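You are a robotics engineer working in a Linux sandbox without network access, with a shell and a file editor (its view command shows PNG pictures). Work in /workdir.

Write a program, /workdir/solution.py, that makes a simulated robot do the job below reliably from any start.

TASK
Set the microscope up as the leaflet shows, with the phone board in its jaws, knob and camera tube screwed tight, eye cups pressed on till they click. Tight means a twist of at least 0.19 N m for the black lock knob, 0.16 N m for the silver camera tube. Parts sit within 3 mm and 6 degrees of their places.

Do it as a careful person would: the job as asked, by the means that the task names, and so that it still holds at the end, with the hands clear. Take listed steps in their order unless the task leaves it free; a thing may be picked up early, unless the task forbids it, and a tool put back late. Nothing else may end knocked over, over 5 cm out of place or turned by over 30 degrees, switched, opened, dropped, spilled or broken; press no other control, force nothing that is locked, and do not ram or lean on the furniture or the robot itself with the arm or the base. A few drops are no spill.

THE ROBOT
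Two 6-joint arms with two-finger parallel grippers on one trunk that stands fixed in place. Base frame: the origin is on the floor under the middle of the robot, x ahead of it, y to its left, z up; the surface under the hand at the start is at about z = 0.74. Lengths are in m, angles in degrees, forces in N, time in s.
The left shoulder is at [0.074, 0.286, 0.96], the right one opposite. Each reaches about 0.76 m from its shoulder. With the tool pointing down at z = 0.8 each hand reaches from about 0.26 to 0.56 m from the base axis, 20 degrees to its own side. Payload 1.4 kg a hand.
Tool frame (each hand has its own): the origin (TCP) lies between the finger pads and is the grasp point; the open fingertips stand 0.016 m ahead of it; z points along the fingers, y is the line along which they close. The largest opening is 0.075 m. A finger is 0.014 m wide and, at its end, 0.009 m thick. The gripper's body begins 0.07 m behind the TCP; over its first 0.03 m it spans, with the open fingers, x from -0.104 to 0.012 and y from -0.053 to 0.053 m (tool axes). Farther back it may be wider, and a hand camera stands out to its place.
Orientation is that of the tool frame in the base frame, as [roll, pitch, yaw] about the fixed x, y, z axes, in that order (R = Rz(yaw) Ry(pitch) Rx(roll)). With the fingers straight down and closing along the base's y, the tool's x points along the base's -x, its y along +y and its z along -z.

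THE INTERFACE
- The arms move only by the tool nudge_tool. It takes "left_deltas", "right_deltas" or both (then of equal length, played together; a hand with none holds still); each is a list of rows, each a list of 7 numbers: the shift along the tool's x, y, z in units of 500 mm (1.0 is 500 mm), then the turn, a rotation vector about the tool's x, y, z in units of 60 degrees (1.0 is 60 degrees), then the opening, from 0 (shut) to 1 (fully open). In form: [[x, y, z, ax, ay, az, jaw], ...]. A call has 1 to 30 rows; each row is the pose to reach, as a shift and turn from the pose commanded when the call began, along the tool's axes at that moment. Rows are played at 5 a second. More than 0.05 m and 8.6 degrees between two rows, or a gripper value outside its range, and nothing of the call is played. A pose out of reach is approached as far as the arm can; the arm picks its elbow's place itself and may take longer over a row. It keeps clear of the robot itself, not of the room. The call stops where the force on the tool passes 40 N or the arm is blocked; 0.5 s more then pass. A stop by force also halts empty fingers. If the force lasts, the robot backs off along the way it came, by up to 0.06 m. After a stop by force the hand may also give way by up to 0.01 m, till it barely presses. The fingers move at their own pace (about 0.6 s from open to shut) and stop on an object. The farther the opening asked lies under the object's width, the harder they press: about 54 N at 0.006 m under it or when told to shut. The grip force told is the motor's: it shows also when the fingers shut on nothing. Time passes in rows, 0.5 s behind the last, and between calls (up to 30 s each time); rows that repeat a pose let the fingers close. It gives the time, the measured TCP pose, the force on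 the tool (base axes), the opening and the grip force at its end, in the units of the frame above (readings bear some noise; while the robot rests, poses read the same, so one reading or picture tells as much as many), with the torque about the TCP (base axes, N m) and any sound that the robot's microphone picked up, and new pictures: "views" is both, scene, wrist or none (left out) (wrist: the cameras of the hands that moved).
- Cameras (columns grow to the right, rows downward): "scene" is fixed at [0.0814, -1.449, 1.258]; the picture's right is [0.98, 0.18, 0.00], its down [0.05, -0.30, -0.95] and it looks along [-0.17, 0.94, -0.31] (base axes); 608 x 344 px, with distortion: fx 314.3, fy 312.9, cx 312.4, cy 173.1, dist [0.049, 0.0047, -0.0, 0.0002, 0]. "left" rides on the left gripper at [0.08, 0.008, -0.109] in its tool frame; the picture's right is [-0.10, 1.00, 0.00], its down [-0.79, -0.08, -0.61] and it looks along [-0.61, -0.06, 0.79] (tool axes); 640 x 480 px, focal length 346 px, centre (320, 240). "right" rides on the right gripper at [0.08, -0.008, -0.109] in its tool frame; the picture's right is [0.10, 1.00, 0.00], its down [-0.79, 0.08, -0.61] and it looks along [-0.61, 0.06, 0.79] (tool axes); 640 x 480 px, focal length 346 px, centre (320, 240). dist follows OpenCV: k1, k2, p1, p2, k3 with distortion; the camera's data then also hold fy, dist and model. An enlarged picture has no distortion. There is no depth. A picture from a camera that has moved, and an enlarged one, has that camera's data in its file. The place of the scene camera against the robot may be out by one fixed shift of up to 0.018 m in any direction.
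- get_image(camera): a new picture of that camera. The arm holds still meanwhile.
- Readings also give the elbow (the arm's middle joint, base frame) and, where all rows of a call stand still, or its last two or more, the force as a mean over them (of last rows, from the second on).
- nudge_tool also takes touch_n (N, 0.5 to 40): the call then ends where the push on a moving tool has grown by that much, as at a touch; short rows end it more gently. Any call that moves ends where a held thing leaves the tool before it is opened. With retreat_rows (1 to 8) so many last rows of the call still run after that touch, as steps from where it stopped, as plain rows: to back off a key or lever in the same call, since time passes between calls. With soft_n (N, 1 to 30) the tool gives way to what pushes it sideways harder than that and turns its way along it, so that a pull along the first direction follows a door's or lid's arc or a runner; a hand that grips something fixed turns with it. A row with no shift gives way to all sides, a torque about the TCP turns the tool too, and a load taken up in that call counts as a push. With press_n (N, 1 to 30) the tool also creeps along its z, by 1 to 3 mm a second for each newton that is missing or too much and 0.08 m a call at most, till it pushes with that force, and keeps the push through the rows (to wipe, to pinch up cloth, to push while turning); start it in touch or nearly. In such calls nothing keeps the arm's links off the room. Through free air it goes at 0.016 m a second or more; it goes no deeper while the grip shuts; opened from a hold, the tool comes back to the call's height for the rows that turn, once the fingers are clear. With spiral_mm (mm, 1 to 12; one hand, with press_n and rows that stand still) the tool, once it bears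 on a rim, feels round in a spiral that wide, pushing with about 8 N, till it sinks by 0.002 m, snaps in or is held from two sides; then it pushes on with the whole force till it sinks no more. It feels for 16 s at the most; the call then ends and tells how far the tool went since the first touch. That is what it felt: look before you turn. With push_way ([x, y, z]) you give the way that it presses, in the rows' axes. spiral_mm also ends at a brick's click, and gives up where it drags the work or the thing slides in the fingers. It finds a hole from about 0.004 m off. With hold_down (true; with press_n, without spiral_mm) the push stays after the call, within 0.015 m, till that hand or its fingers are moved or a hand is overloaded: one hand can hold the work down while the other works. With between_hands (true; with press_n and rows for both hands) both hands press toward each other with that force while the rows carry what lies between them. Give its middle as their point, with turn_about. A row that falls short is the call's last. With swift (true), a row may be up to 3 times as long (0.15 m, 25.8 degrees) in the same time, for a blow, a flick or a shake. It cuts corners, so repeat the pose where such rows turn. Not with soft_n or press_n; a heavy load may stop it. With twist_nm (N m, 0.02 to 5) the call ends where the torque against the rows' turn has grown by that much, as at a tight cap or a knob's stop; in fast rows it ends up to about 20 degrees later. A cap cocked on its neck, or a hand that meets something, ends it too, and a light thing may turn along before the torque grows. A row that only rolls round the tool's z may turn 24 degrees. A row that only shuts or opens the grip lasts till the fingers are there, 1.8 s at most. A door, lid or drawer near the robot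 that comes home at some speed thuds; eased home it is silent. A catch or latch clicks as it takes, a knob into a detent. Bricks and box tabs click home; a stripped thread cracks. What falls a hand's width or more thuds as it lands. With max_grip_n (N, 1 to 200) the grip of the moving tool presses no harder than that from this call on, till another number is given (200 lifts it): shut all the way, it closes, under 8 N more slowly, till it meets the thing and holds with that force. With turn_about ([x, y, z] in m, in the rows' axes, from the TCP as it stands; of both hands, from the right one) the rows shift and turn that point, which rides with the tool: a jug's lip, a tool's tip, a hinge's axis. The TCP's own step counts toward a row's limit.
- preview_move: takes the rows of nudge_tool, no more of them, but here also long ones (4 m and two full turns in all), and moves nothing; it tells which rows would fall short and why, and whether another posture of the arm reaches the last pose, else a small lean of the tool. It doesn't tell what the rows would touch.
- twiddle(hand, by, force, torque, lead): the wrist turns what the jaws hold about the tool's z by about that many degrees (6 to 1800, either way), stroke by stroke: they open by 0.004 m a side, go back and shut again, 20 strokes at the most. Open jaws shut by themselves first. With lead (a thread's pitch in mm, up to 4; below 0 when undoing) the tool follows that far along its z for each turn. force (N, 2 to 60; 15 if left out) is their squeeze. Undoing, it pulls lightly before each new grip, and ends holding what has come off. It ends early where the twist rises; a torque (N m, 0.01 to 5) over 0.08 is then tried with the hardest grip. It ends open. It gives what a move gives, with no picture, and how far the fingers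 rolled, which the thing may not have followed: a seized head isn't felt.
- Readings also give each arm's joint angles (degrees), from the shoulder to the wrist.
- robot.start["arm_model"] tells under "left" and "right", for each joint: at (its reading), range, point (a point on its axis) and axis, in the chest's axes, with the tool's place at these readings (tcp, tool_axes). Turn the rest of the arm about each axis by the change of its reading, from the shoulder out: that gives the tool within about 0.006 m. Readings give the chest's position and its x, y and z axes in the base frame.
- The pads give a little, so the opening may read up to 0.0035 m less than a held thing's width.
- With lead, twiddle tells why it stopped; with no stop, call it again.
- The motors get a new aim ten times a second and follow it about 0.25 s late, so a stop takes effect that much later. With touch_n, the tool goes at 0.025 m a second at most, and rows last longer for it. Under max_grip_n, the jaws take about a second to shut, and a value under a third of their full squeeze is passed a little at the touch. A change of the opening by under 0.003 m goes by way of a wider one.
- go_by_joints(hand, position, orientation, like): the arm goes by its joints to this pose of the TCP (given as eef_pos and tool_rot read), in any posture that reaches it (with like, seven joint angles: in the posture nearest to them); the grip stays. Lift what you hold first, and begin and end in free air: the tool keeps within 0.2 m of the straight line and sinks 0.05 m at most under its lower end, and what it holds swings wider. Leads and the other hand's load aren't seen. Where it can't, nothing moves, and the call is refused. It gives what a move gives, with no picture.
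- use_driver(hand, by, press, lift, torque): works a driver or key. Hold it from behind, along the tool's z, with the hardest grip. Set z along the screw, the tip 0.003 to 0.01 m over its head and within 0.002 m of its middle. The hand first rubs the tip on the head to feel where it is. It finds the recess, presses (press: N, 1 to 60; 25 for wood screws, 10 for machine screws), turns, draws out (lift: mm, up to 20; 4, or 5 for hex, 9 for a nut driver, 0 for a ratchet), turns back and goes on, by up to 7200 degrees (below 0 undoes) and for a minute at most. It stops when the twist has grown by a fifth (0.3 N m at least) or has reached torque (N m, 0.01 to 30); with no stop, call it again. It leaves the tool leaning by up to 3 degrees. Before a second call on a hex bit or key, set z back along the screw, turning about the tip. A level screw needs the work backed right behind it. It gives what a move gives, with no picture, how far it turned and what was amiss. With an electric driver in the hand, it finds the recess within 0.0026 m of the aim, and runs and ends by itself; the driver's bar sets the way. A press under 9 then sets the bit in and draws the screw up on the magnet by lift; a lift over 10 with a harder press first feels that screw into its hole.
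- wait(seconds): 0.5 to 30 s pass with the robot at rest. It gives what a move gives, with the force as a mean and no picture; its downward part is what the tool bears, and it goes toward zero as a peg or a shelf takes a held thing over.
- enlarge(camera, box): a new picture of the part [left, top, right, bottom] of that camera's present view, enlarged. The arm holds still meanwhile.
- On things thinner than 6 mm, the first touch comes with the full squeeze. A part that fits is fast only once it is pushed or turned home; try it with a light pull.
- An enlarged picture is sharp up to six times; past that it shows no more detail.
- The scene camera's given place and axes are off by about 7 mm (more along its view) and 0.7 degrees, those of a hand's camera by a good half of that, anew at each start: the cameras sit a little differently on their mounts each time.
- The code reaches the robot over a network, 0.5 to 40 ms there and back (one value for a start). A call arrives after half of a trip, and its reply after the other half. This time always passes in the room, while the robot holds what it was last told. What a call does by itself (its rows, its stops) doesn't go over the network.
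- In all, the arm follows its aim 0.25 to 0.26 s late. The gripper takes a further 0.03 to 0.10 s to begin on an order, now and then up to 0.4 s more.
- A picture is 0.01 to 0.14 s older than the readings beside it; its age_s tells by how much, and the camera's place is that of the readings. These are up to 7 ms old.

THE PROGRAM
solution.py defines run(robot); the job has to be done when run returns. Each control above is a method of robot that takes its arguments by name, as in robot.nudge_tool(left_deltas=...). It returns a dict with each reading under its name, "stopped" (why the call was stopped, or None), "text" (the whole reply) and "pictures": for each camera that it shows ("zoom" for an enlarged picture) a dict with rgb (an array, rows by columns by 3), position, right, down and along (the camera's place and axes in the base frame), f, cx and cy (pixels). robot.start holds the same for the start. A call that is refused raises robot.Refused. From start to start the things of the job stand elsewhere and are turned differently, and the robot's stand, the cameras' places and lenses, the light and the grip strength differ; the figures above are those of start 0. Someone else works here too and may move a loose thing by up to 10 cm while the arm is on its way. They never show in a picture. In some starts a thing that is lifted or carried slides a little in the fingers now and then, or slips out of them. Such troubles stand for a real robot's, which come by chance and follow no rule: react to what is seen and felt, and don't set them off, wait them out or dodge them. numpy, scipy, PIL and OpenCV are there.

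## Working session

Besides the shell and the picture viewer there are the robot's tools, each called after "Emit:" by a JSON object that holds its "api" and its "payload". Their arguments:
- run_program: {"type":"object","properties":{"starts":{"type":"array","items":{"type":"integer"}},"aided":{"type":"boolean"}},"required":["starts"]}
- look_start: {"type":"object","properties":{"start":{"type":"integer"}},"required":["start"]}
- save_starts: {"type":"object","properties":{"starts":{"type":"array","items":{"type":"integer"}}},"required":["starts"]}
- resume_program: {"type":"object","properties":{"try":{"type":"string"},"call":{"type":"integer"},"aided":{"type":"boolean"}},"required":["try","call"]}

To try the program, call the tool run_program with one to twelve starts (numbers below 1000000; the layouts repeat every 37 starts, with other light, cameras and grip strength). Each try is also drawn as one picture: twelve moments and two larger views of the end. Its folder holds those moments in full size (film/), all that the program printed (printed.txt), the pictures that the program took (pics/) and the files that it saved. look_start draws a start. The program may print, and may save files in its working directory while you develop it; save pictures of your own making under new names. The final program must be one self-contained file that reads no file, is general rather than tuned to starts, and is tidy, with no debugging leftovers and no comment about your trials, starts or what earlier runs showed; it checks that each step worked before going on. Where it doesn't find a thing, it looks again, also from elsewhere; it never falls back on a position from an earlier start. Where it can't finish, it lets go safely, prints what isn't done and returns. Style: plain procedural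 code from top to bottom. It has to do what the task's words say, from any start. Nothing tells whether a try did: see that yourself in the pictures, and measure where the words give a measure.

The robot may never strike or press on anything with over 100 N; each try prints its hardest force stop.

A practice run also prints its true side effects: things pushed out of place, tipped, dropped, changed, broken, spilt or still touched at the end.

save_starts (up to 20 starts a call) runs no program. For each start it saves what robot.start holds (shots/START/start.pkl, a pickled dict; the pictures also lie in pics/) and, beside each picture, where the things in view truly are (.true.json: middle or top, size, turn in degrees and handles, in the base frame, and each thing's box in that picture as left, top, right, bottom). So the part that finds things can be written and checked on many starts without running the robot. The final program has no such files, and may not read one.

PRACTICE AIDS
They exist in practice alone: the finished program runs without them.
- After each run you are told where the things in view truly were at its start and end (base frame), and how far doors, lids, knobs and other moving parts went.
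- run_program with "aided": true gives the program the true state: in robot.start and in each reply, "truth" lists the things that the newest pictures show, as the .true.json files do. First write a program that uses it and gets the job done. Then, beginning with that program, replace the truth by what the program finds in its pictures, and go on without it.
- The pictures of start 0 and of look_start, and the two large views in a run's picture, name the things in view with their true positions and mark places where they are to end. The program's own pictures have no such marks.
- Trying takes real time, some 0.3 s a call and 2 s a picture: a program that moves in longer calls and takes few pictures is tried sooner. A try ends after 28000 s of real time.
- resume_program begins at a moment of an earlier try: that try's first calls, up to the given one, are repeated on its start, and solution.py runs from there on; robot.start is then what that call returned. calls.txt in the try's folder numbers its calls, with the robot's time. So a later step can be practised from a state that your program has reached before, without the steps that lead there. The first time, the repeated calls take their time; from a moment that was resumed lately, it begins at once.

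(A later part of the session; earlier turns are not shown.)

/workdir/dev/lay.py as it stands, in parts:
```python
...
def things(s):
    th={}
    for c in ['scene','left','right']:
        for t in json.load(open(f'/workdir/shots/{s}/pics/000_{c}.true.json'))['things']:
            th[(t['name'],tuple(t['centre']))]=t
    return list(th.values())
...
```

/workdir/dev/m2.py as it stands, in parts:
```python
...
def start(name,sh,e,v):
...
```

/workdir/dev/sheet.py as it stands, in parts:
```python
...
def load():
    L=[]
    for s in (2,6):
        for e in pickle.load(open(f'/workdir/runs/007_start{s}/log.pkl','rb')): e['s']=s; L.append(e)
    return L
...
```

```bash
cd /workdir; ls; wc -l src/* dev/*; cat src/10_math.py
```

```text
dev
pics
runs
shots
solution.py
src
start0
tmp
    119 src/10_math.py
    110 src/20_mesh.py
     97 src/30_parts.py
    141 src/40_fit.py
      0 dev/__pycache__
     27 dev/c1.py
     30 dev/c2.py
     15 dev/c3.py
     13 dev/c4.py
     66 dev/k.py
     30 dev/kin0.py
     27 dev/lay.py
     39 dev/lib.py
     32 dev/m1.py
     78 dev/m2.py
     46 dev/meas.py
     23 dev/sheet.py
     45 dev/survey0.py
    938 total
import cv2
import numpy as np
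from scipy.spatial.transform import Rotation

# ----------------------------------------------------------------------------------------------
# Poses (4 x 4 matrices, metres) and the arms' kinematics (degrees)
# ----------------------------------------------------------------------------------------------

MM = 0.001
UP = np.array([0.0, 0.0, 1.0])
HANDS = ("left", "right")
SIDE = {"left": 1, "right": -1}
JOINT_LOW = np.array([-148.0, -88.0, 2.0, -88.0, 2.0, -118.0])
JOINT_HIGH = np.array([173.0, 118.0, 175.0, 88.0, 178.0, 118.0])
UPPER_ARM, FOREARM, WRIST_LINK = 0.264, np.array([0.245, 0.0, 0.06]), 0.074
WRIST_TO_TCP = np.array([0.1663, 0.0, -0.044])


def norm(v):
    return np.linalg.norm(v, axis=-1)


def unit(v):
    v = np.asarray(v, float)
    return v / np.maximum(norm(v), 1e-12)[..., None]


def pose(rotation=None, place=(0, 0, 0)):
    m = np.eye(4)
    if rotation is not None:
        m[:3, :3] = rotation
    m[:3, 3] = place
    return m


def shift(x=0.0, y=0.0, z=0.0):
    return pose(None, (x, y, z))


def mm(x=0.0, y=0.0, z=0.0):
    return shift(x * MM, y * MM, z * MM)


def turn(axis, degrees):
    axis = np.eye(3)["xyz".index(axis)] if isinstance(axis, str) else unit(axis)
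    return pose(cv2.Rodrigues(axis * np.radians(degrees))[0])


def inverse(m):
    return pose(m[:3, :3].T, -m[:3, :3].T @ m[:3, 3])


def apply(m, points):
    return np.asarray(points, float) @ m[:3, :3].T + m[:3, 3]


def from_twist(twist):
    return pose(cv2.Rodrigues(np.array(twist[3:], float))[0], twist[:3])


def to_twist(m):
    return np.r_[m[:3, 3], Rotation.from_matrix(m[:3, :3]).as_rotvec()]


def angle_of(m):
    return np.degrees(np.arccos(np.clip((np.trace(m[:3, :3]) - 1) / 2, -1, 1)))


def angle_between(a, b):
    return np.degrees(np.arccos(np.clip(unit(a) @ unit(b), -1, 1)))


def heading(m):
    return np.degrees(np.arctan2(m[1, 0], m[0, 0]))


def link_frames(hand, q):
    """The frames of the six links and of the tool."""
    s = SIDE[hand]
    steps = (shift(0.06, 0.3 * s, 0.96) @ turn("z", -s * q[0]),
             shift(0.02) @ turn("y", q[1]),
             shift(z=UPPER_ARM) @ turn("y", q[2] - 90),
             shift(*FOREARM) @ turn("y", q[3]),
             shift(WRIST_LINK) @ turn("z", s * (q[4] - 90)),
             turn("x", -s * q[5]),
             shift(*WRIST_TO_TCP) @ turn("y", 90))
    frames = [steps[0]]
    for step in steps[1:]:
        frames.append(frames[-1] @ step)
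    return frames


def forward(hand, q):
    return link_frames(hand, q)[-1]


def joints_for(hand, tools):
    """Joint angles for one or many tool poses, and how many degrees they keep from the arm's limits."""
    s = SIDE[hand]
    rot = tools[..., :3, :3]
    wrist = tools[..., :3, 3] + rot @ [WRIST_TO_TCP[2], 0, -WRIST_TO_TCP[0]] - [0.06, 0.3 * s, 0.96]
    swing = np.arctan2(wrist[..., 1], wrist[..., 0])
    cos, sin = np.cos(swing)[..., None], np.sin(swing)[..., None]
    out = cos * rot[..., 0, :] + sin * rot[..., 1, :]
    across = cos * rot[..., 1, :] - sin * rot[..., 0, :]
    yaw = np.arcsin(np.clip(across[..., 2], -1, 1))
    pitch = (np.arctan2(-rot[..., 2, 2], out[..., 2]) + np.pi / 2) % (2 * np.pi) - np.pi / 2
    roll = np.arctan2(across[..., 0], across[..., 1])
    r = np.hypot(wrist[..., 0], wrist[..., 1]) - 0.02 - WRIST_LINK * np.cos(pitch)
    h = wrist[..., 2] + WRIST_LINK * np.sin(pitch)
    d, a, b = np.maximum(np.hypot(r, h), 1e-3), UPPER_ARM, norm(FOREARM)
    bend = np.arccos(np.clip((d * d - a * a - b * b) / (2 * a * b), -1, 1))
    shoulder = np.arctan2(r, h) - np.arccos(np.clip((a * a + d * d - b * b) / (2 * a * d), -1, 1))
    elbow = bend + np.arctan2(FOREARM[2], FOREARM[0])
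    q = np.degrees(np.stack([-s * swing, shoulder, elbow, pitch - shoulder - elbow + np.pi / 2,
                             np.pi / 2 + s * yaw, -s * roll], -1))
    slack = np.minimum(q - JOINT_LOW, JOINT_HIGH - q).min(-1)
    slack = np.minimum(slack, np.degrees(bend) - 12 - 300 * np.maximum(d - a - b, 0))
    return q, np.minimum(slack, 70 - np.abs(np.degrees(yaw)))wc: dev/__pycache__: Is a directory
```

```bash
cd /workdir; cat src/20_mesh.py src/30_parts.py
```

```text
# ----------------------------------------------------------------------------------------------
# Shapes: every thing is a few lofts of quadrilaterals, given in millimetres
# ----------------------------------------------------------------------------------------------

COLOURS = {
    "table": (200, 200, 196), "white": (195, 195, 188), "silver": (175, 175, 175), "steel": (105, 105, 105),
    "black": (28, 28, 28), "rubber": (62, 64, 66), "foam": (62, 62, 66), "hand": (42, 42, 42),
    "hole": (95, 95, 90), "blue": (35, 65, 125), "yellow": (205, 160, 15), "red": (175, 35, 25),
    "brown": (140, 62, 22), "green": (20, 90, 42), "beige": (155, 148, 112),
}
PAINT = {name: index for index, name in enumerate(COLOURS)}
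PALETTE = np.array(list(COLOURS.values()), float)


def loft(rings, paints, at=None, solid=None):
    """A skin through rings of points. The rings run anticlockwise and follow the outline upward outside."""
    rings = np.array(rings, float) * MM
    at = np.eye(4) if at is None else at
    paints = [paints] * (len(rings) - 1) if isinstance(paints, str) else paints
    return {"rings": apply(at, rings), "paints": [PAINT[p] for p in paints], "solid": solid and (at, *solid)}


def lathe(outline, paints, at=None, sides=28):
    """A round piece from its outline of (radius, height)."""
    a = np.arange(sides) * 2 * np.pi / sides
    rings = [np.c_[r * np.cos(a), r * np.sin(a), np.full(sides, z)] for r, z in outline]
    r, z = np.array(outline, float).T * MM
    return loft(rings, paints, at, ("round", np.array([r.max(), r.max()]), z.min(), z.max()))


def prism(outline, paints, at=None, corner=0.0, steps=4):
    """A square-cut piece from its outline of (half width, half depth, height), with rounded corners if asked."""
    widest = max(o[0] for o in outline)
    rings = []
    for hx, hy, z in outline:
        r = max(corner - (widest - hx), 0.0)
        ring = []
        for k, (sx, sy) in enumerate(((1, 1), (-1, 1), (-1, -1), (1, -1))):
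            for a in np.radians(90 * k + np.linspace(0, 90, steps + 1 if corner else 1)):
                ring.append((sx * (hx - r) + r * np.cos(a), sy * (hy - r) + r * np.sin(a), z))
        rings.append(ring)
    hx, hy, z = np.array(outline, float).T * MM
    return loft(rings, paints, at, ("square", np.array([hx.max(), hy.max()]), z.min(), z.max()))


def block(hx, hy, low, high, paint, at=None, bevel=0.0, corner=0.0, steps=4):
    side = [(hx, hy, low), (hx, hy, high)]
    if bevel:
        side = [(hx - bevel, hy - bevel, low), (hx, hy, low + bevel), (hx, hy, high - bevel),
                (hx - bevel, hy - bevel, high)]
    return prism([(0, 0, low)] + side + [(0, 0, high)], paint, at, corner, steps)


def drum(r, low, high, paint, at=None, bevel=0.0, sides=28):
    side = [(r - bevel, low), (r, low + bevel), (r, high - bevel), (r - bevel, high)] if bevel else [(r, low), (r, high)]
    return lathe([(0, low)] + side + [(0, high)], paint, at, sides)


def collar(hx, hy, wall, low, high, lead, deep, paint, at=None):
    """A square socket whose mouth widens by lead over the last deep millimetres."""
    ix, iy = hx - wall, hy - wall
    return prism([(ix, iy, low), (hx, hy, low), (hx, hy, high), (ix + lead, iy + lead, high),
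                  (ix, iy, high - deep), (ix, iy, low)], paint, at)


def patch(hx, hy, z, paint, at=None, sides=0):
    """A flat mark, or the mouth of a hole, on a face."""
    flat = lathe([(hx, z + 0.02), (0, z + 0.02)], paint, at, sides) if sides else \
        prism([(hx, hy, z + 0.02), (0, 0, z + 0.02)], paint, at)
    return dict(flat, solid=None)


def build(pieces):
    """Faces, edges, surface points and plain solids of a thing."""
    points, faces, paints, edges, sides = [], [], [], [], []
    for piece in pieces:
        count, n = piece["rings"].shape[:2]
        first_point, first_face = sum(map(len, points)), sum(map(len, faces))
        points.append(piece["rings"].reshape(-1, 3))
        here = first_point + np.arange(count * n).reshape(count, n)
        ahead = np.roll(here, -1, 1)
        band = first_face + np.arange((count - 1) * n).reshape(count - 1, n)
        faces.append(np.stack([here[:-1], ahead[:-1], ahead[1:], here[1:]], -1).reshape(-1, 4))
        paints.append(np.repeat(piece["paints"], n))
        closed = np.allclose(piece["rings"][0], piece["rings"][-1])
        none = np.full((1, n), -1)
        below, above = np.vstack([band[-1:] if closed else none, band]), np.vstack([band, none])
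        last = count - closed
        edges += [np.stack([here, ahead], -1)[:last].reshape(-1, 2), np.stack([here[:-1], here[1:]], -1).reshape(-1, 2)]
        sides += [np.stack([below, above], -1)[:last].reshape(-1, 2), np.stack([np.roll(band, 1, 1), band], -1).reshape(-1, 2)]
    points, faces, paints, edges, sides = map(np.concatenate, (points, faces, paints, edges, sides))
    corners = points[faces]
    normals = np.cross(corners[:, 2] - corners[:, 0], corners[:, 3] - corners[:, 1])
    areas, normals = norm(normals) / 2, unit(normals)
    rim = sides.min(1) < 0
    sides[rim] = sides[rim].max(1)[:, None]
    bend = (normals[sides[:, 0]] * normals[sides[:, 1]]).sum(1)
    sharp = rim | (bend < np.cos(np.radians(25))) | (paints[sides[:, 0]] != paints[sides[:, 1]])
    keep = (norm(points[edges[:, 0]] - points[edges[:, 1]]) > 1e-6) & (sharp | (bend < 0.9999))
    low, high = points.min(0), points.max(0)
    rng = np.random.default_rng(0)
    picked = rng.choice(len(faces), 400, p=areas / areas.sum())
    s, t = rng.random((2, 400, 1))
    c = corners[picked]
    skin = (c[:, 0] * (1 - s) + c[:, 1] * s) * (1 - t) + (c[:, 3] * (1 - s) + c[:, 2] * s) * t
    return {"points": points, "faces": faces, "normals": normals, "paints": paints, "edges": edges[keep],
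            "sides": sides[keep], "sharp": sharp[keep], "middle": (low + high) / 2, "radius": norm(high - low) / 2,
            "skin": skin, "skin_faces": picked, "solids": [p["solid"] for p in pieces if p["solid"]]}


def extrude(profile, low, high, paint, at):
    """A profile in x and z, drawn out along y."""
    middle = np.mean(profile, 0)
    rings = [[(*middle, -high)] * len(profile), [(*p, -high) for p in profile],
             [(*p, -low) for p in profile], [(*middle, -low)] * len(profile)]
    return loft(rings, paint, at @ turn("x", 90))


def base_pieces():
    pieces = [block(95, 103.5, 0, 20, "blue", bevel=1.8, corner=14),
              collar(23.1, 20.1, 7.7, 20, 66, 2.5, 2.3, "blue", mm(0, 71.5))]
    for s in (1, -1):
        pieces.append(collar(10.6, 10.6, 4.2, 20, 38, 1.9, 2.2, "black", mm(s * 72, 33.5)))
        for t in (1, -1):
            pieces.append(block(1.85, 5, 20, 24.2, "black", mm(s * 57.45, -33.5 + t * 23.6)))
            pieces.append(block(6.85, 1.85, 20, 24.2, "black", mm(s * 52.45, -33.5 + t * 30.45)))
    return pieces


def plate_pieces():
    return [block(55, 28, 0, 10, "white", corner=2.5, steps=2)] + [patch(4.3, 4.3, 10, "hole", mm(x)) for x in (42, -42)]


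def jaw_pieces():
    stop = [(18.5, 18), (23, 18), (23, 23.3), (20.9, 23.3), (18.5, 21)]
    return [block(4, 4, 0, 10, "silver", mm(-3), bevel=0.8), block(10, 23, 9.5, 18, "brown"),
            dict(extrude([(-10, 18), (4, 18), (4, 23.4), (0.5, 27), (-10, 27)], -23, 23, "brown", mm()),
                 solid=block(7, 23, 18, 27, "brown", mm(-3))["solid"]),
            extrude(stop, -10, -4, "brown", turn("z", 90)), extrude(stop, 4, 10, "brown", turn("z", -90))]


def board_pieces():
    return [block(34.5, 18, 0, 1, "green", corner=1.2, steps=1), block(14.8, 17.2, 1, 4, "beige", mm(-7)),
            block(7, 10, 1, 3, "black", mm(19, 4))]


def lamp_pieces():
    head = mm(0, -29.2, 67.2) @ turn("x", 127.5)
    return [block(6, 6, 0, 18, "silver", bevel=1), block(9, 9, 17, 45.2, "black", bevel=1.4, corner=1.41, steps=1),
            drum(3.5, 45, 66.5, "silver", sides=8), drum(3.5, 0, 18, "silver", mm(z=66.5) @ turn("x", 53), sides=8),
            lathe([(0, -19.7), (5, -19.7), (8, -14.7), (8, 0), (0, 0)], "black", head, 20)]


def column_pieces():
    return [prism([(0, 0, 0), (12.7, 9.7, 0), (15, 12, 2.3), (15, 12, 143.8), (12.7, 9.7, 146), (0, 0, 146)], "silver"),
            drum(4, 146, 153, "steel", sides=16)]


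def sleeve_pieces():
    return [collar(23, 20, 7.5, 0, 48, 2.4, 2.2, "black")]


def arm_pieces():
    ring = [(27.5, 0), (35, 0), (35, 19.7), (30.5, 19.7), (27.5, 16.7), (27.5, 0)]
    pieces = [collar(23.1, 20.1, 7.7, 0, 50, 2.5, 2.3, "blue"), lathe(ring, "blue", mm(0, -105), 36),
              block(15, 27, 0, 18.6, "blue", mm(0, -47))]
    for s in (1, -1):
        pieces.append(drum(15.6, 23, 37.2, "black", mm(z=28) @ turn("y", 90 * s), bevel=1, sides=20))
        pieces.append(block(2.6, 5, 18.6, 29.5, "blue", mm(s * 11.2, -58)))
    return pieces


def knob_pieces():
    return [drum(18.3, 0, 19, "black", bevel=1.6)]


def body_pieces():
    head = mm(0, -41.2, 117.7) @ turn("x", 25)
    pieces = [drum(27, 0, 40, "black", bevel=1.5, sides=36),
              block(28, 37, 39, 89, "yellow", mm(0, 3), bevel=4.6, corner=10.3),
              block(8, 8, 44.8, 53, "yellow", mm(0, 44)), block(46, 15.8, -40.7, -23.5, "yellow", head, corner=15.2),
              drum(12.3, 89, 95.5, "yellow", mm(0, 20)), drum(12.3, 95.5, 97.5, "silver", mm(0, 20)),
              patch(9, 9, 97.5, "black", mm(0, 20), sides=24)]
    for s in (1, -1):
        pieces.append(lathe([(12, -23.5), (15.1, -23.5), (15.1, 0), (13.7, 0), (12, -2), (12, -23.5)],
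                            ["steel"] * 4 + ["black"], head @ mm(s * 30)))
        pieces.append(patch(4, 22.2, 28, "blue", mm(0, 3.5, 61.1) @ turn("y", 90 * s)))
    return pieces


def tube_pieces():
    return [lathe([(11.9, 0), (16.9, 0), (16.9, 34), (13.7, 34), (11.9, 31.8), (11.9, 0)], "silver")]


def camera_pieces():
    return [drum(11.5, 0, 21, "silver", bevel=1.5), drum(21, 20, 56, "red", bevel=2.5), patch(14, 14, 56, "black", sides=28)]


def eyepiece_pieces():
    barrel = [(0, 22), (15, 22), (15, 29.3), (15, 32.7), (15, 45.5), (12, 45.5), (12, 50.7), (10.7, 52), (0, 52)]
    return [drum(11.5, 0, 23, "silver", bevel=2), lathe(barrel, ["black"] * 2 + ["white"] + ["black"] * 5)]


def cup_pieces():
    return [lathe([(12.3, 0), (17, 0), (17, 15), (14.8, 15), (12.3, 12.5), (12.3, 0)], "rubber")]
```

```bash
cd /workdir; cat src/40_fit.py dev/lib.py dev/survey0.py dev/k.py dev/lay.py
```

```text
# ----------------------------------------------------------------------------------------------
# Seeing: the shapes' edges are laid over a picture and pulled onto the edges found there
# ----------------------------------------------------------------------------------------------

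def make_view(picture, camera):
    """A picture with its camera's pose. Colours are kept as brightness and two colour differences."""
    rgb = picture["rgb"].astype(np.float32)
    return {"rgb": picture["rgb"], "tones": cv2.GaussianBlur(tones_of(rgb), (0, 0), 0.7), "camera": camera,
            "f": float(picture["f"]), "centre": np.array([picture["cx"], picture["cy"]], float) - 0.5,
            "size": np.array(rgb.shape[1::-1])}


def tones_of(rgb):
    mix = np.array([[0.333, 0.6, -0.35], [0.334, -0.6, -0.35], [0.333, 0.0, 0.7]], np.float32)
    return (np.sqrt(rgb + 6) * 20).astype(np.float32) @ mix


def project(view, local):
    return local[..., :2] / np.maximum(local[..., 2:], 1e-3) * view["f"] + view["centre"]


def rays_of(view, pixels):
    return np.concatenate([(pixels - view["centre"]) / view["f"], np.ones(pixels.shape[:-1] + (1,))], -1)


def in_frame(view, pixels, border=3):
    return ((pixels >= border) & (pixels <= view["size"] - 1 - border)).all(-1)


def sample(image, pixels):
    flat = pixels.reshape(len(pixels), -1, 2).astype(np.float32)
    values = cv2.remap(image, flat, None, cv2.INTER_LINEAR, borderMode=cv2.BORDER_REPLICATE)
    return values.reshape(pixels.shape[:-1] + image.shape[2:])


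def cast(scene, rays):
    """Depth, paint, normal and owner of what each ray meets first; scene lists (shape, pose in the camera)."""
    depth, paint = np.full(len(rays), np.inf), np.full(len(rays), PAINT["table"])
    normal, owner = np.zeros((len(rays), 3)), np.full(len(rays), -1)
    ways = unit(rays)
    for index, (shape, at) in enumerate(scene):
        middle = apply(at, shape["middle"])
        near = np.flatnonzero(middle @ middle - np.maximum(ways @ middle, 0) ** 2 < shape["radius"] ** 2)
        if not len(near):
            continue
        corners, normals = apply(at, shape["points"])[shape["faces"]], shape["normals"] @ at[:3, :3].T
        offsets = (normals * corners[:, 0]).sum(1)
        front = np.flatnonzero(offsets < 0)
        walls = np.cross(corners[front], np.roll(corners[front], -1, 1)).astype(np.float32)
        some = rays[near].astype(np.float32)
        inside = some @ walls[:, 0].T <= 0
        for k in (1, 2, 3):
            inside &= some @ walls[:, k].T <= 0
        ray, face = np.nonzero(inside)
        ray, face = near[ray], front[face]
        hit = offsets[face] / np.minimum((rays[ray] * normals[face]).sum(1), -1e-9)
        np.minimum.at(depth, ray, hit)
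        first = hit == depth[ray]
        ray, face = ray[first], face[first]
        paint[ray], normal[ray], owner[ray] = shape["paints"][face], normals[face], index
    return depth, paint, normal, owner


def outline(view, scene, index, most=350):
    """Points along the visible edges of one member of the scene, with the change of colour due across them."""
    shape, at = scene[index]
    points = apply(at, shape["points"])
    front = ((shape["normals"] @ at[:3, :3].T) * points[shape["faces"][:, 0]]).sum(1) < 0
    a, b = front[shape["sides"]].T
    ends = points[shape["edges"]]
    flat = project(view, ends)
    outside = ((flat < 0).all(1) | (flat > view["size"]).all(1)).any(1)
    edges = np.flatnonzero(((a != b) | (a & shape["sharp"])) & (ends[..., 2] > 0.02).all(1) & ~outside)
    lengths = np.minimum(norm(flat[edges, 1] - flat[edges, 0]), 900)
    if lengths.sum() < 12:
        return None
    run = np.cumsum(lengths)
    marks = np.arange(0.7, run[-1], max(2.0, run[-1] / (2.5 * most)))
    which = np.searchsorted(run, marks)
    edges, part = edges[which], 1 - (run[which] - marks) / lengths[which]
    local = ends[edges, 0] + part[:, None] * (ends[edges, 1] - ends[edges, 0])
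    pixels = project(view, local)
    across = unit(flat[edges, 1] - flat[edges, 0])[:, ::-1] * [1, -1]
    keep = in_frame(view, pixels)
    edges, part, local, pixels, across = (v[keep] for v in (edges, part, local, pixels, across))
    wide = 2 + 0.0015 * view["f"] / np.maximum(local[:, 2:], 0.05)
    probes = np.stack([pixels, pixels - 1.2 * across, pixels + 1.2 * across, pixels - wide * across, pixels + wide * across])
    depth, paint, normal, owner = (v.reshape(5, len(pixels), *v.shape[1:])
                                   for v in cast(scene, rays_of(view, probes).reshape(-1, 3)))
    clear = depth[0] > local[:, 2] - 0.0006
    seam = (paint[1] == paint[2]) & ((normal[1] * normal[2]).sum(1) > 0.93) & \
        (np.abs(np.minimum(depth[1], 9) - np.minimum(depth[2], 9)) < 0.004)
    hidden = ((owner != index) & (depth < local[:, 2] - 0.002))[1:].any(0)
    if shape["paints"][0] != PAINT["hand"]:
        hidden |= (paint[1:] == PAINT["hand"]).any(0) & np.isin(paint[1:3], (PAINT["black"], PAINT["hand"])).all(0)
    keep = clear & ~seam & ~hidden & (owner[1:3] == index).any(0)
    if keep.sum() < 6:
        return None
    tones = tones_of(PALETTE)
    return {"points": apply(inverse(at), local[keep]), "pixels": pixels[keep], "across": across[keep],
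            "change": (tones[paint[2]] - tones[paint[1]])[keep], "edges": edges[keep], "part": part[keep],
            "border": (owner[1] != owner[2])[keep]}


def edge_strength(slopes, change):
    """How well slopes of colour across an edge agree with the change that is due there."""
    due = norm(change)[:, None]
    along = (slopes * unit(change)[:, None]).sum(-1)
    size = norm(slopes)
    return np.where(due > 45, np.maximum(along, 0) * np.clip(along / (size + 1e-6), 0, 1), size)


def find_edges(view, line, reach):
    """For each outline point, the three best edges within reach across it: their offsets and their worth."""
    steps = np.arange(-reach - 2, reach + 3.0)
    along = line["across"][:, ::-1] * [1, -1]
    spots = line["pixels"][:, None] + steps[:, None] * line["across"][:, None]
    profile = sum(sample(view["tones"], spots + k * along[:, None]) for k in (-1.5, 0, 1.5)) / 3
    strength = edge_strength((profile[:, 2:] - profile[:, :-2]) / 2, line["change"])
    before, peak, after = strength[:, :-2], strength[:, 1:-1], strength[:, 2:]
    offsets = steps[2:-2] + 0.5 * (after - before) / np.maximum(2 * peak - before - after, 1e-6)
    enough = np.maximum(0.06 * norm(line["change"]), 2.5)[:, None]
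    worth = np.where((peak > before) & (peak >= after) & (peak > 0.9) & in_frame(view, spots[:, 2:-2], 1),
                     peak ** 2 / (peak ** 2 + enough ** 2), 0)
    best = np.argsort(-worth, 1)[:, :3]
    return np.clip(np.take_along_axis(offsets, best, 1), -99, 99), np.take_along_axis(worth, best, 1)


def edge_terms(view, line, at, found, scale):
    """Misses in pixels, their weights, and their slopes against a small motion of the thing in its own axes."""
    local = apply(at, line["points"])
    moved = ((project(view, local) - line["pixels"]) * line["across"]).sum(1)
    misses = found[0] - moved[:, None]
    weights = found[1] / (1 + (misses / scale) ** 2) ** 2
    pick = weights.argmax(1)[:, None]
    miss, weight = np.take_along_axis(misses, pick, 1)[:, 0], np.take_along_axis(weights, pick, 1)[:, 0]
    pull = np.c_[line["across"], -(line["across"] * local[:, :2]).sum(1) / local[:, 2]] * view["f"] / local[:, 2:]
    own = pull @ at[:3, :3]
    return miss, weight, np.c_[own, np.cross(line["points"], own)], -np.c_[pull, np.cross(local, pull)]
import os; os.environ["OMP_NUM_THREADS"]="1"; os.environ["OPENBLAS_NUM_THREADS"]="1"
import glob, pickle, sys, json, time
for _f in sorted(glob.glob('/workdir/src/[0-8]*.py')): exec(compile(open(_f).read(), _f, 'exec'))
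np.set_printoptions(precision=4,suppress=True,linewidth=170)
def campose(p):
    R=np.array([p['right'],p['down'],p['along']]).T; u,_,v=np.linalg.svd(R); return pose(u@v,p['position'])
def tool_of(r,h): return pose(Rotation.from_euler('xyz',r[h+'_tool_rot'],degrees=True).as_matrix(),r[h+'_eef_pos'])
def draw(view,scene,idx=None,gam=.65,up=1,col=None):
    im=(255*(view['rgb']/255.)**gam).astype(np.uint8)[:,:,::-1].copy()
    if up!=1: im=cv2.resize(im,None,fx=up,fy=up,interpolation=cv2.INTER_CUBIC)
    for i in (range(len(scene)) if idx is None else idx):
        l=outline(view,scene,i,600)
        if l is None: continue
        for p in l['pixels']:
            x,y=np.round((p+.5)*up-.5).astype(int); im[y,x]=col or (255,0,255)
            if up>1 or True: im[y,min(x+1,im.shape[1]-1)]=col or (255,0,255)
    return im
def tile(ims,cols,w=None,name='a',flip=True):
    out=[]
    for im in ims:
        lab=None
        if isinstance(im,tuple): lab,im=im
        if flip: im=im[::-1,::-1]
        im=cv2.resize(im,(w,w*3//4),interpolation=cv2.INTER_AREA) if w else im.copy()
        if lab is not None: cv2.putText(im,str(lab),(2,14),0,.5,(0,0,255),1)
        out.append(im)
    while len(out)%cols: out.append(out[0]*0)
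    cv2.imwrite(f'/workdir/tmp/{name}.png',np.vstack([np.hstack(out[i:i+cols]) for i in range(0,len(out),cols)]))
def rectify(view,plane,xr,yr,res=4,grid=10):
    xs=np.arange(xr[0],xr[1],1/res); ys=np.arange(yr[1],yr[0],-1/res)
    P=np.stack(list(np.meshgrid(xs,ys))+[np.zeros((len(ys),len(xs)))],-1)*MM
    px=project(view,apply(inverse(view['camera'])@plane,P)).astype(np.float32)
    im=cv2.remap((255*(view['rgb']/255.)**.6).astype(np.uint8)[:,:,::-1].copy(),px,None,cv2.INTER_CUBIC)
    o=im.copy()
    for x in range(int(np.ceil(xr[0]/grid))*grid,xr[1],grid):
        u=int(round((x-xr[0])*res)); cv2.line(o,(u,0),(u,im.shape[0]),(255,255,255),1); cv2.putText(im,str(x),(u+1,10),0,.33,(0,0,255),1)
    for y in range(int(np.ceil(yr[0]/grid))*grid,yr[1],grid):
        v=int(round((yr[1]-y)*res)); cv2.line(o,(0,v),(im.shape[1],v),(255,255,255),1); cv2.putText(im,str(y),(1,v-1),0,.33,(0,0,255),1)
    return cv2.addWeighted(im,.75,o,.25,0)
import sys; sys.path.insert(0,'/workdir/dev')
from lib import *
import k as K
def run(robot):
    st=robot.start; log=[]
    X={h:inverse(tool_of(st,h))@campose(st['pictures'][h]) for h in HANDS}
    b=np.array(st['truth'][0]['centre']); b[2]=.76
    def go(h,M):
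        K.go(robot,h,M)
    def snap(h,tag,M,o=1.):
        r=robot.nudge_tool(**{h+'_deltas':[[0,0,0,0,0,0,o]]*2},views='wrist')
        log.append(dict(h=h,tag=tag,M=M,tool=tool_of(r,h),p=r['pictures'][h],w=r[h+'_width'],truth=r['truth'],other=tool_of(r,'left' if h=='right' else 'right')))
    park={h:shift(.2,.55*SIDE[h],1.1)@turn('z',50*SIDE[h])@turn('y',150) for h in HANDS}
    go('left',park['left'])
    for h in ['right','left']:
        for y,xs in (((-.42,(.25,.44,.63)),(-.12,(.63,.44,.25))) if h=='right' else ((.36,(.25,.44,.63)),(.06,(.63,.44,.25)))):
            for x in xs:
                for tilt in range(0,60,3):
                    M=K.viewpose(X[h],(x,y,.74),.40+tilt*.001,0,tilt,0,(320,105))
                    if joints_for(h,M)[1]>4 and M[0,3]>.17: break
                go(h,M); snap(h,'survey',M)
        az0=np.degrees(np.arctan2(b[1]-.3*SIDE[h],b[0]-.06))
        for daz,t0,roll in ((0,0,-80),(0,0,80),(45,35,0),(-45,35,0),(0,45,0)):
            for tilt in range(t0,70,3):
                M=K.viewpose(X[h],b,.33,az0+daz,tilt,roll,(320,115))
                if joints_for(h,M)[1]>4 and M[2,3]>.95: break
            else: continue
            try: go(h,M); snap(h,'cal',M)
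            except robot.Refused: pass
        go(h,park[h])
    if abs(b[0]-.329)<.002:
        for h in HANDS:
            M=shift(.3,.45*SIDE[h],1.15)@turn('z',30*SIDE[h])@turn('y',115); go(h,M)
            for o in (0,.3,.6,1):
                robot.nudge_tool(**{h+'_deltas':[[0,0,0,0,0,0,o]]*3}); snap(h,'fing',M,o)
                log[-1]['z']=robot.enlarge(camera=h,box=[200,170,440,350])['pictures']['zoom']
        for R in (turn('z',-20)@turn('y',130),turn('z',-20)@turn('y',130)@turn('z',90),turn('z',-20)@turn('y',130)@turn('z',-90),turn('z',-80)@turn('y',100)):
            Ml=shift(.42,.13,1.0)@R
            if joints_for('left',Ml)[1]<0: continue
            go('left',Ml); c=apply(Ml,[-.02,0,-.07])
            for tilt in range(85,40,-5):
                M=K.viewpose(X['right'],c,.38,70,tilt,0,(320,125))
                if joints_for('right',M)[1]>2: break
            go('right',M); snap('right','side',M)
    pickle.dump((log,X,st['truth']),open('log.pkl','wb'))
import numpy as np, pickle, cv2
from scipy.spatial.transform import Rotation as Rot
np.set_printoptions(precision=4,suppress=True,linewidth=160)
rad=np.radians
def T(R=None,p=(0,0,0)):
    M=np.eye(4)
    if R is not None: M[:3,:3]=R
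    M[:3,3]=p
    return M
def inv(M):
    return T(M[:3,:3].T,-M[:3,:3].T@M[:3,3])
def rv(v): return cv2.Rodrigues(np.asarray(v,float))[0]
def logr(R): return Rot.from_matrix(R).as_rotvec()
def rx(a): return rv([rad(a),0,0])
def ry(a): return rv([0,rad(a),0])
def rz(a): return rv([0,0,rad(a)])
def unit(v): v=np.asarray(v,float); return v/np.linalg.norm(v)
SG={'left':1,'right':-1}
LO=np.array([-148,-88,2,-88,2,-118.]);HI=np.array([173,118,175,88,178,118.])
def chain(h,q):
    s=SG[h]
    M=T(rz(-s*q[0]),(.06,.3*s,.96)); F=[M]
    M=M@T(ry(q[1]),(.02,0,0)); F.append(M)
    M=M@T(ry(q[2]-90),(0,0,.264)); F.append(M)
    M=M@T(ry(q[3]),(.245,0,.06)); F.append(M)
    M=M@T(rz(s*(q[4]-90)),(.074,0,0)); F.append(M)
    M=M@T(rx(-s*q[5])); F.append(M)
    F.append(M@T(ry(90),(.1663,0,-.044)))
    return F
def fk(h,q): return chain(h,q)[-1]
def ik(h,M):
    s=SG[h]
    W=M[:3,3]+M[:3,:3]@[-.044,0,-.1663]-[.06,.3*s,.96]
    a=np.degrees(np.arctan2(W[1],W[0])); R=rz(-a)@M[:3,:3]; z=R[:,2]
    yaw=np.degrees(np.arcsin(np.clip(z[1],-1,1))); p=np.arctan2(-z[2],z[0])
    if p<-np.pi/2: p+=2*np.pi
    R2=(ry(np.degrees(p))@rz(yaw)).T@R
    roll=np.degrees(np.arctan2(R2[2,1],R2[1,1]))
    r=np.hypot(W[0],W[1])-.02-.074*np.cos(p); v=W[2]+.074*np.sin(p)
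    d=np.hypot(r,v); L1,L2=.264,np.hypot(.245,.06)
    if d>=L1+L2 or d<.02: return None
    q2=np.degrees(np.arctan2(r,v)-np.arccos((L1*L1+d*d-L2*L2)/(2*L1*d)))
    q3=180-np.degrees(np.arccos((L1*L1+L2*L2-d*d)/(2*L1*L2)))+np.degrees(np.arctan2(.06,.245))
    q=np.array([-s*a,q2,q3,np.degrees(p)-q2-q3+90,90+s*yaw,-s*roll])
    return q if (q>=LO).all() and (q<=HI).all() else None
def Q(r,h): return np.delete(np.array(r[h+'_joint angles'],float),2)
def tool(r,h): return T(Rot.from_euler('xyz',r[h+'_tool_rot'],degrees=True).as_matrix(),r[h+'_eef_pos'])
def campose(p): 
    R=np.array([p['right'],p['down'],p['along']]).T; u,_,v=np.linalg.svd(R); return T(u@v,p['position'])
def go(robot,h,M):
    q=ik(h,M)
    return robot.go_by_joints(hand=h,position=M[:3,3].tolist(),orientation=Rot.from_matrix(M[:3,:3]).as_euler('xyz',degrees=True).tolist(),like=np.insert(q,2,0).tolist())
def viewpose(X,target,dist,az,tilt,roll=0,px=(320,110)):
    """tool pose: ray through px hits target; ray is tilted by tilt from straight down toward azimuth az"""
    d=unit(X[:3,:3]@[(px[0]-320)/346,(px[1]-240)/346,1])
    y=unit(np.array([0,1,0])-d*d[1]); A=np.array([np.cross(y,d),y,d]).T
    B=rz(az)@ry(180-tilt)@rz(roll)
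    R=B@A.T
    return T(R,np.array(target)-B[:,2]*dist-R@X[:3,3])
if __name__=='__main__':
    for s in range(6):
        d=pickle.load(open(f'shots/{s}/start.pkl','rb'))
        for h in SG:
            E=inv(fk(h,Q(d,h)))@tool(d,h)
            X=inv(tool(d,h))@campose(d['pictures'][h])
            print(h,E[:3,3]*1e3,np.degrees(logr(E[:3,:3])),np.abs(ik(h,tool(d,h))-Q(d,h)).max().round(2),X[:3,3],np.degrees(logr(X[:3,:3])))
import pickle, json, numpy as np, cv2
def things(s):
    th={}
    for c in ['scene','left','right']:
        for t in json.load(open(f'/workdir/shots/{s}/pics/000_{c}.true.json'))['things']:
            th[(t['name'],tuple(t['centre']))]=t
    return list(th.values())
if __name__=='__main__':
    ims=[]
    ab={'microscope base':'BASE','white stage plate':'pl','spot lamp':'L','brown board jaw':'j','green phone board':'b','square column':'C','black spacer sleeve':'s','blue focus arm':'A','binocular body':'B','eyepiece':'e','red eyepiece camera':'r','black lock knob':'k','rubber eye cup':'c','silver camera tube':'t'}
    for s in range(20):
        im=np.full((215,380,3),255,np.uint8)
        P=lambda x,y:(int(190-y*300),int(230-x*300))
        for sy in (.3,-.3): cv2.circle(im,P(.06,sy),int(.5*300),(220,220,220),1)
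        for t in things(s):
            if t['tilt'] not in (0,90) or (t['tilt']==90 and t['name']!='spot lamp') or abs(t['foot_top_z'][0]-.74)>.001 and t['name']!='green phone board': print(s,t['name'],t['centre'],t['tilt'],t['foot_top_z'])
            sx,sy=t['size'][:2]
            if t['name']=='spot lamp': sx,sy=.03,.03
            a=np.radians(t['yaw']);R=np.array([[np.cos(a),-np.sin(a)],[np.sin(a),np.cos(a)]])
            c=np.array(t['centre'][:2])
            pts=np.array([P(*(c+R@[i*sx/2,j*sy/2])) for i,j in((1,1),(1,-1),(-1,-1),(-1,1))])
            cv2.polylines(im,[pts],True,(200,100,0),1)
            if t['name'] in('microscope base','blue focus arm','binocular body'): cv2.line(im,P(*c),P(*(c+R@[0,sy/2])),(0,0,255),1)
            cv2.putText(im,ab[t['name']],(P(*c)[0]-4,P(*c)[1]+4),0,.4,(0,0,0),1)
        cv2.putText(im,str(s),(2,15),0,.6,(0,0,255),1);cv2.rectangle(im,(0,0),(379,214),(0,0,0),1)
        ims.append(im)
    cv2.imwrite('tmp/a.png',np.vstack([np.hstack(ims[i:i+4]) for i in range(0,20,4)]))
```

View /workdir/start0/pics/000_scene.png

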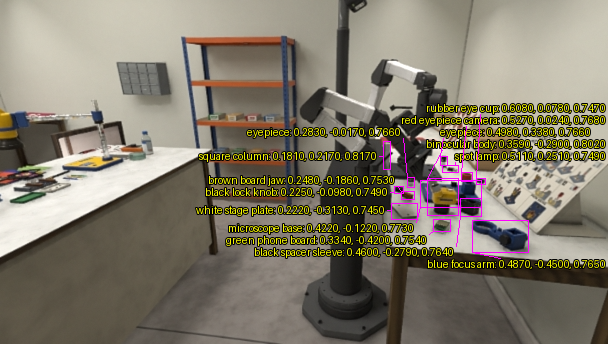

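```bash
cd /workdir; python dev/lay.py >/dev/null; ls runs | head -50; ls pics tmp | head -80; python - <<'E'
import pickle
d=pickle.load(open('shots/0/start.pkl','rb'))
print(d.keys()); 
import sys; sys.path.insert(0,'dev')
from lay import things
for t in things(0): print(t)
E
```

```text
002_start1
003_start0
004_start0
005_start0
006_start2
006_start6
007_start2
007_start6
008_start6
009_start2
010_start2
011_start0
011_start1
011_start10
011_start12
011_start13
011_start14
011_start16
011_start2
011_start3
011_start4
011_start5
011_start7
pics:

tmp:
a.png
a_small.png
b.png
cal.pkl
geo.pkl
leaf.png
leaf2.png
dict_keys(['stopped', 'text', 'clock', 'left_eef_pos', 'left_tool_rot', 'left_force', 'left_wrist_torque', 'left_width', 'left_gripper_force', 'left_joint angles', 'left_elbow', 'right_eef_pos', 'right_tool_rot', 'right_force', 'right_wrist_torque', 'right_width', 'right_gripper_force', 'right_joint angles', 'right_elbow', 'chest position', 'chest axes', 'pictures', 'arm_model'])
{'name': 'microscope base', 'centre': [0.422, -0.122, 0.773], 'size': [0.19, 0.207, 0.066], 'yaw': -92.0, 'tilt': 0, 'foot_top_z': [0.74, 0.806], 'box': [380, 111, 640, 250]}
{'name': 'white stage plate', 'centre': [0.222, -0.313, 0.745], 'size': [0.11, 0.056, 0.01], 'yaw': -73.0, 'tilt': 0, 'foot_top_z': [0.74, 0.75]}
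{'name': 'spot lamp', 'centre': [0.511, 0.251, 0.749], 'size': [0.018, 0.044, 0.083], 'yaw': -88.0, 'tilt': 90, 'foot_top_z': [0.74, 0.758], 'box': [597, 279, 640, 294]}
{'name': 'brown board jaw', 'centre': [0.248, -0.186, 0.753], 'size': [0.02, 0.046, 0.027], 'yaw': 45.0, 'tilt': 0, 'foot_top_z': [0.74, 0.767], 'box': [541, 64, 640, 116]}
{'name': 'spot lamp', 'centre': [0.33, 0.323, 0.749], 'size': [0.018, 0.044, 0.083], 'yaw': 129.0, 'tilt': 90, 'foot_top_z': [0.74, 0.758]}
{'name': 'green phone board', 'centre': [0.334, -0.42, 0.754], 'size': [0.069, 0.036, 0.004], 'yaw': -118.0, 'tilt': 0, 'foot_top_z': [0.752, 0.756], 'box': [138, 0, 237, 56]}
{'name': 'square column', 'centre': [0.181, 0.217, 0.817], 'size': [0.03, 0.024, 0.153], 'yaw': -151.0, 'tilt': 0, 'foot_top_z': [0.74, 0.893]}
{'name': 'black spacer sleeve', 'centre': [0.46, -0.279, 0.764], 'size': [0.046, 0.04, 0.048], 'yaw': -47.0, 'tilt': 0, 'foot_top_z': [0.74, 0.788]}
{'name': 'blue focus arm', 'centre': [0.487, -0.45, 0.765], 'size': [0.075, 0.16, 0.05], 'yaw': -154.0, 'tilt': 0, 'foot_top_z': [0.74, 0.79], 'box': [72, 75, 243, 147]}
{'name': 'binocular body', 'centre': [0.359, -0.29, 0.802], 'size': [0.092, 0.106, 0.124], 'yaw': -90.0, 'tilt': 0, 'foot_top_z': [0.74, 0.864], 'box': [260, 72, 401, 253]}
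{'name': 'eyepiece', 'centre': [0.498, 0.338, 0.766], 'size': [0.03, 0.03, 0.052], 'yaw': -73.0, 'tilt': 0, 'foot_top_z': [0.74, 0.792]}
{'name': 'eyepiece', 'centre': [0.283, -0.017, 0.766], 'size': [0.03, 0.03, 0.052], 'yaw': -175.0, 'tilt': 0, 'foot_top_z': [0.74, 0.792]}
{'name': 'red eyepiece camera', 'centre': [0.527, 0.024, 0.768], 'size': [0.042, 0.042, 0.056], 'yaw': 121.0, 'tilt': 0, 'foot_top_z': [0.74, 0.796], 'box': [485, 240, 521, 282]}
{'name': 'black lock knob', 'centre': [0.225, -0.098, 0.749], 'size': [0.038, 0.038, 0.019], 'yaw': 159.0, 'tilt': 0, 'foot_top_z': [0.74, 0.759]}
{'name': 'rubber eye cup', 'centre': [0.608, 0.078, 0.747], 'size': [0.034, 0.034, 0.015], 'yaw': 1.0, 'tilt': 0, 'foot_top_z': [0.74, 0.755], 'box': [483, 253, 489, 265]}
{'name': 'rubber eye cup', 'centre': [0.556, 0.092, 0.747], 'size': [0.034, 0.034, 0.015], 'yaw': 7.0, 'tilt': 0, 'foot_top_z': [0.74, 0.755], 'box': [517, 253, 541, 269]}
```

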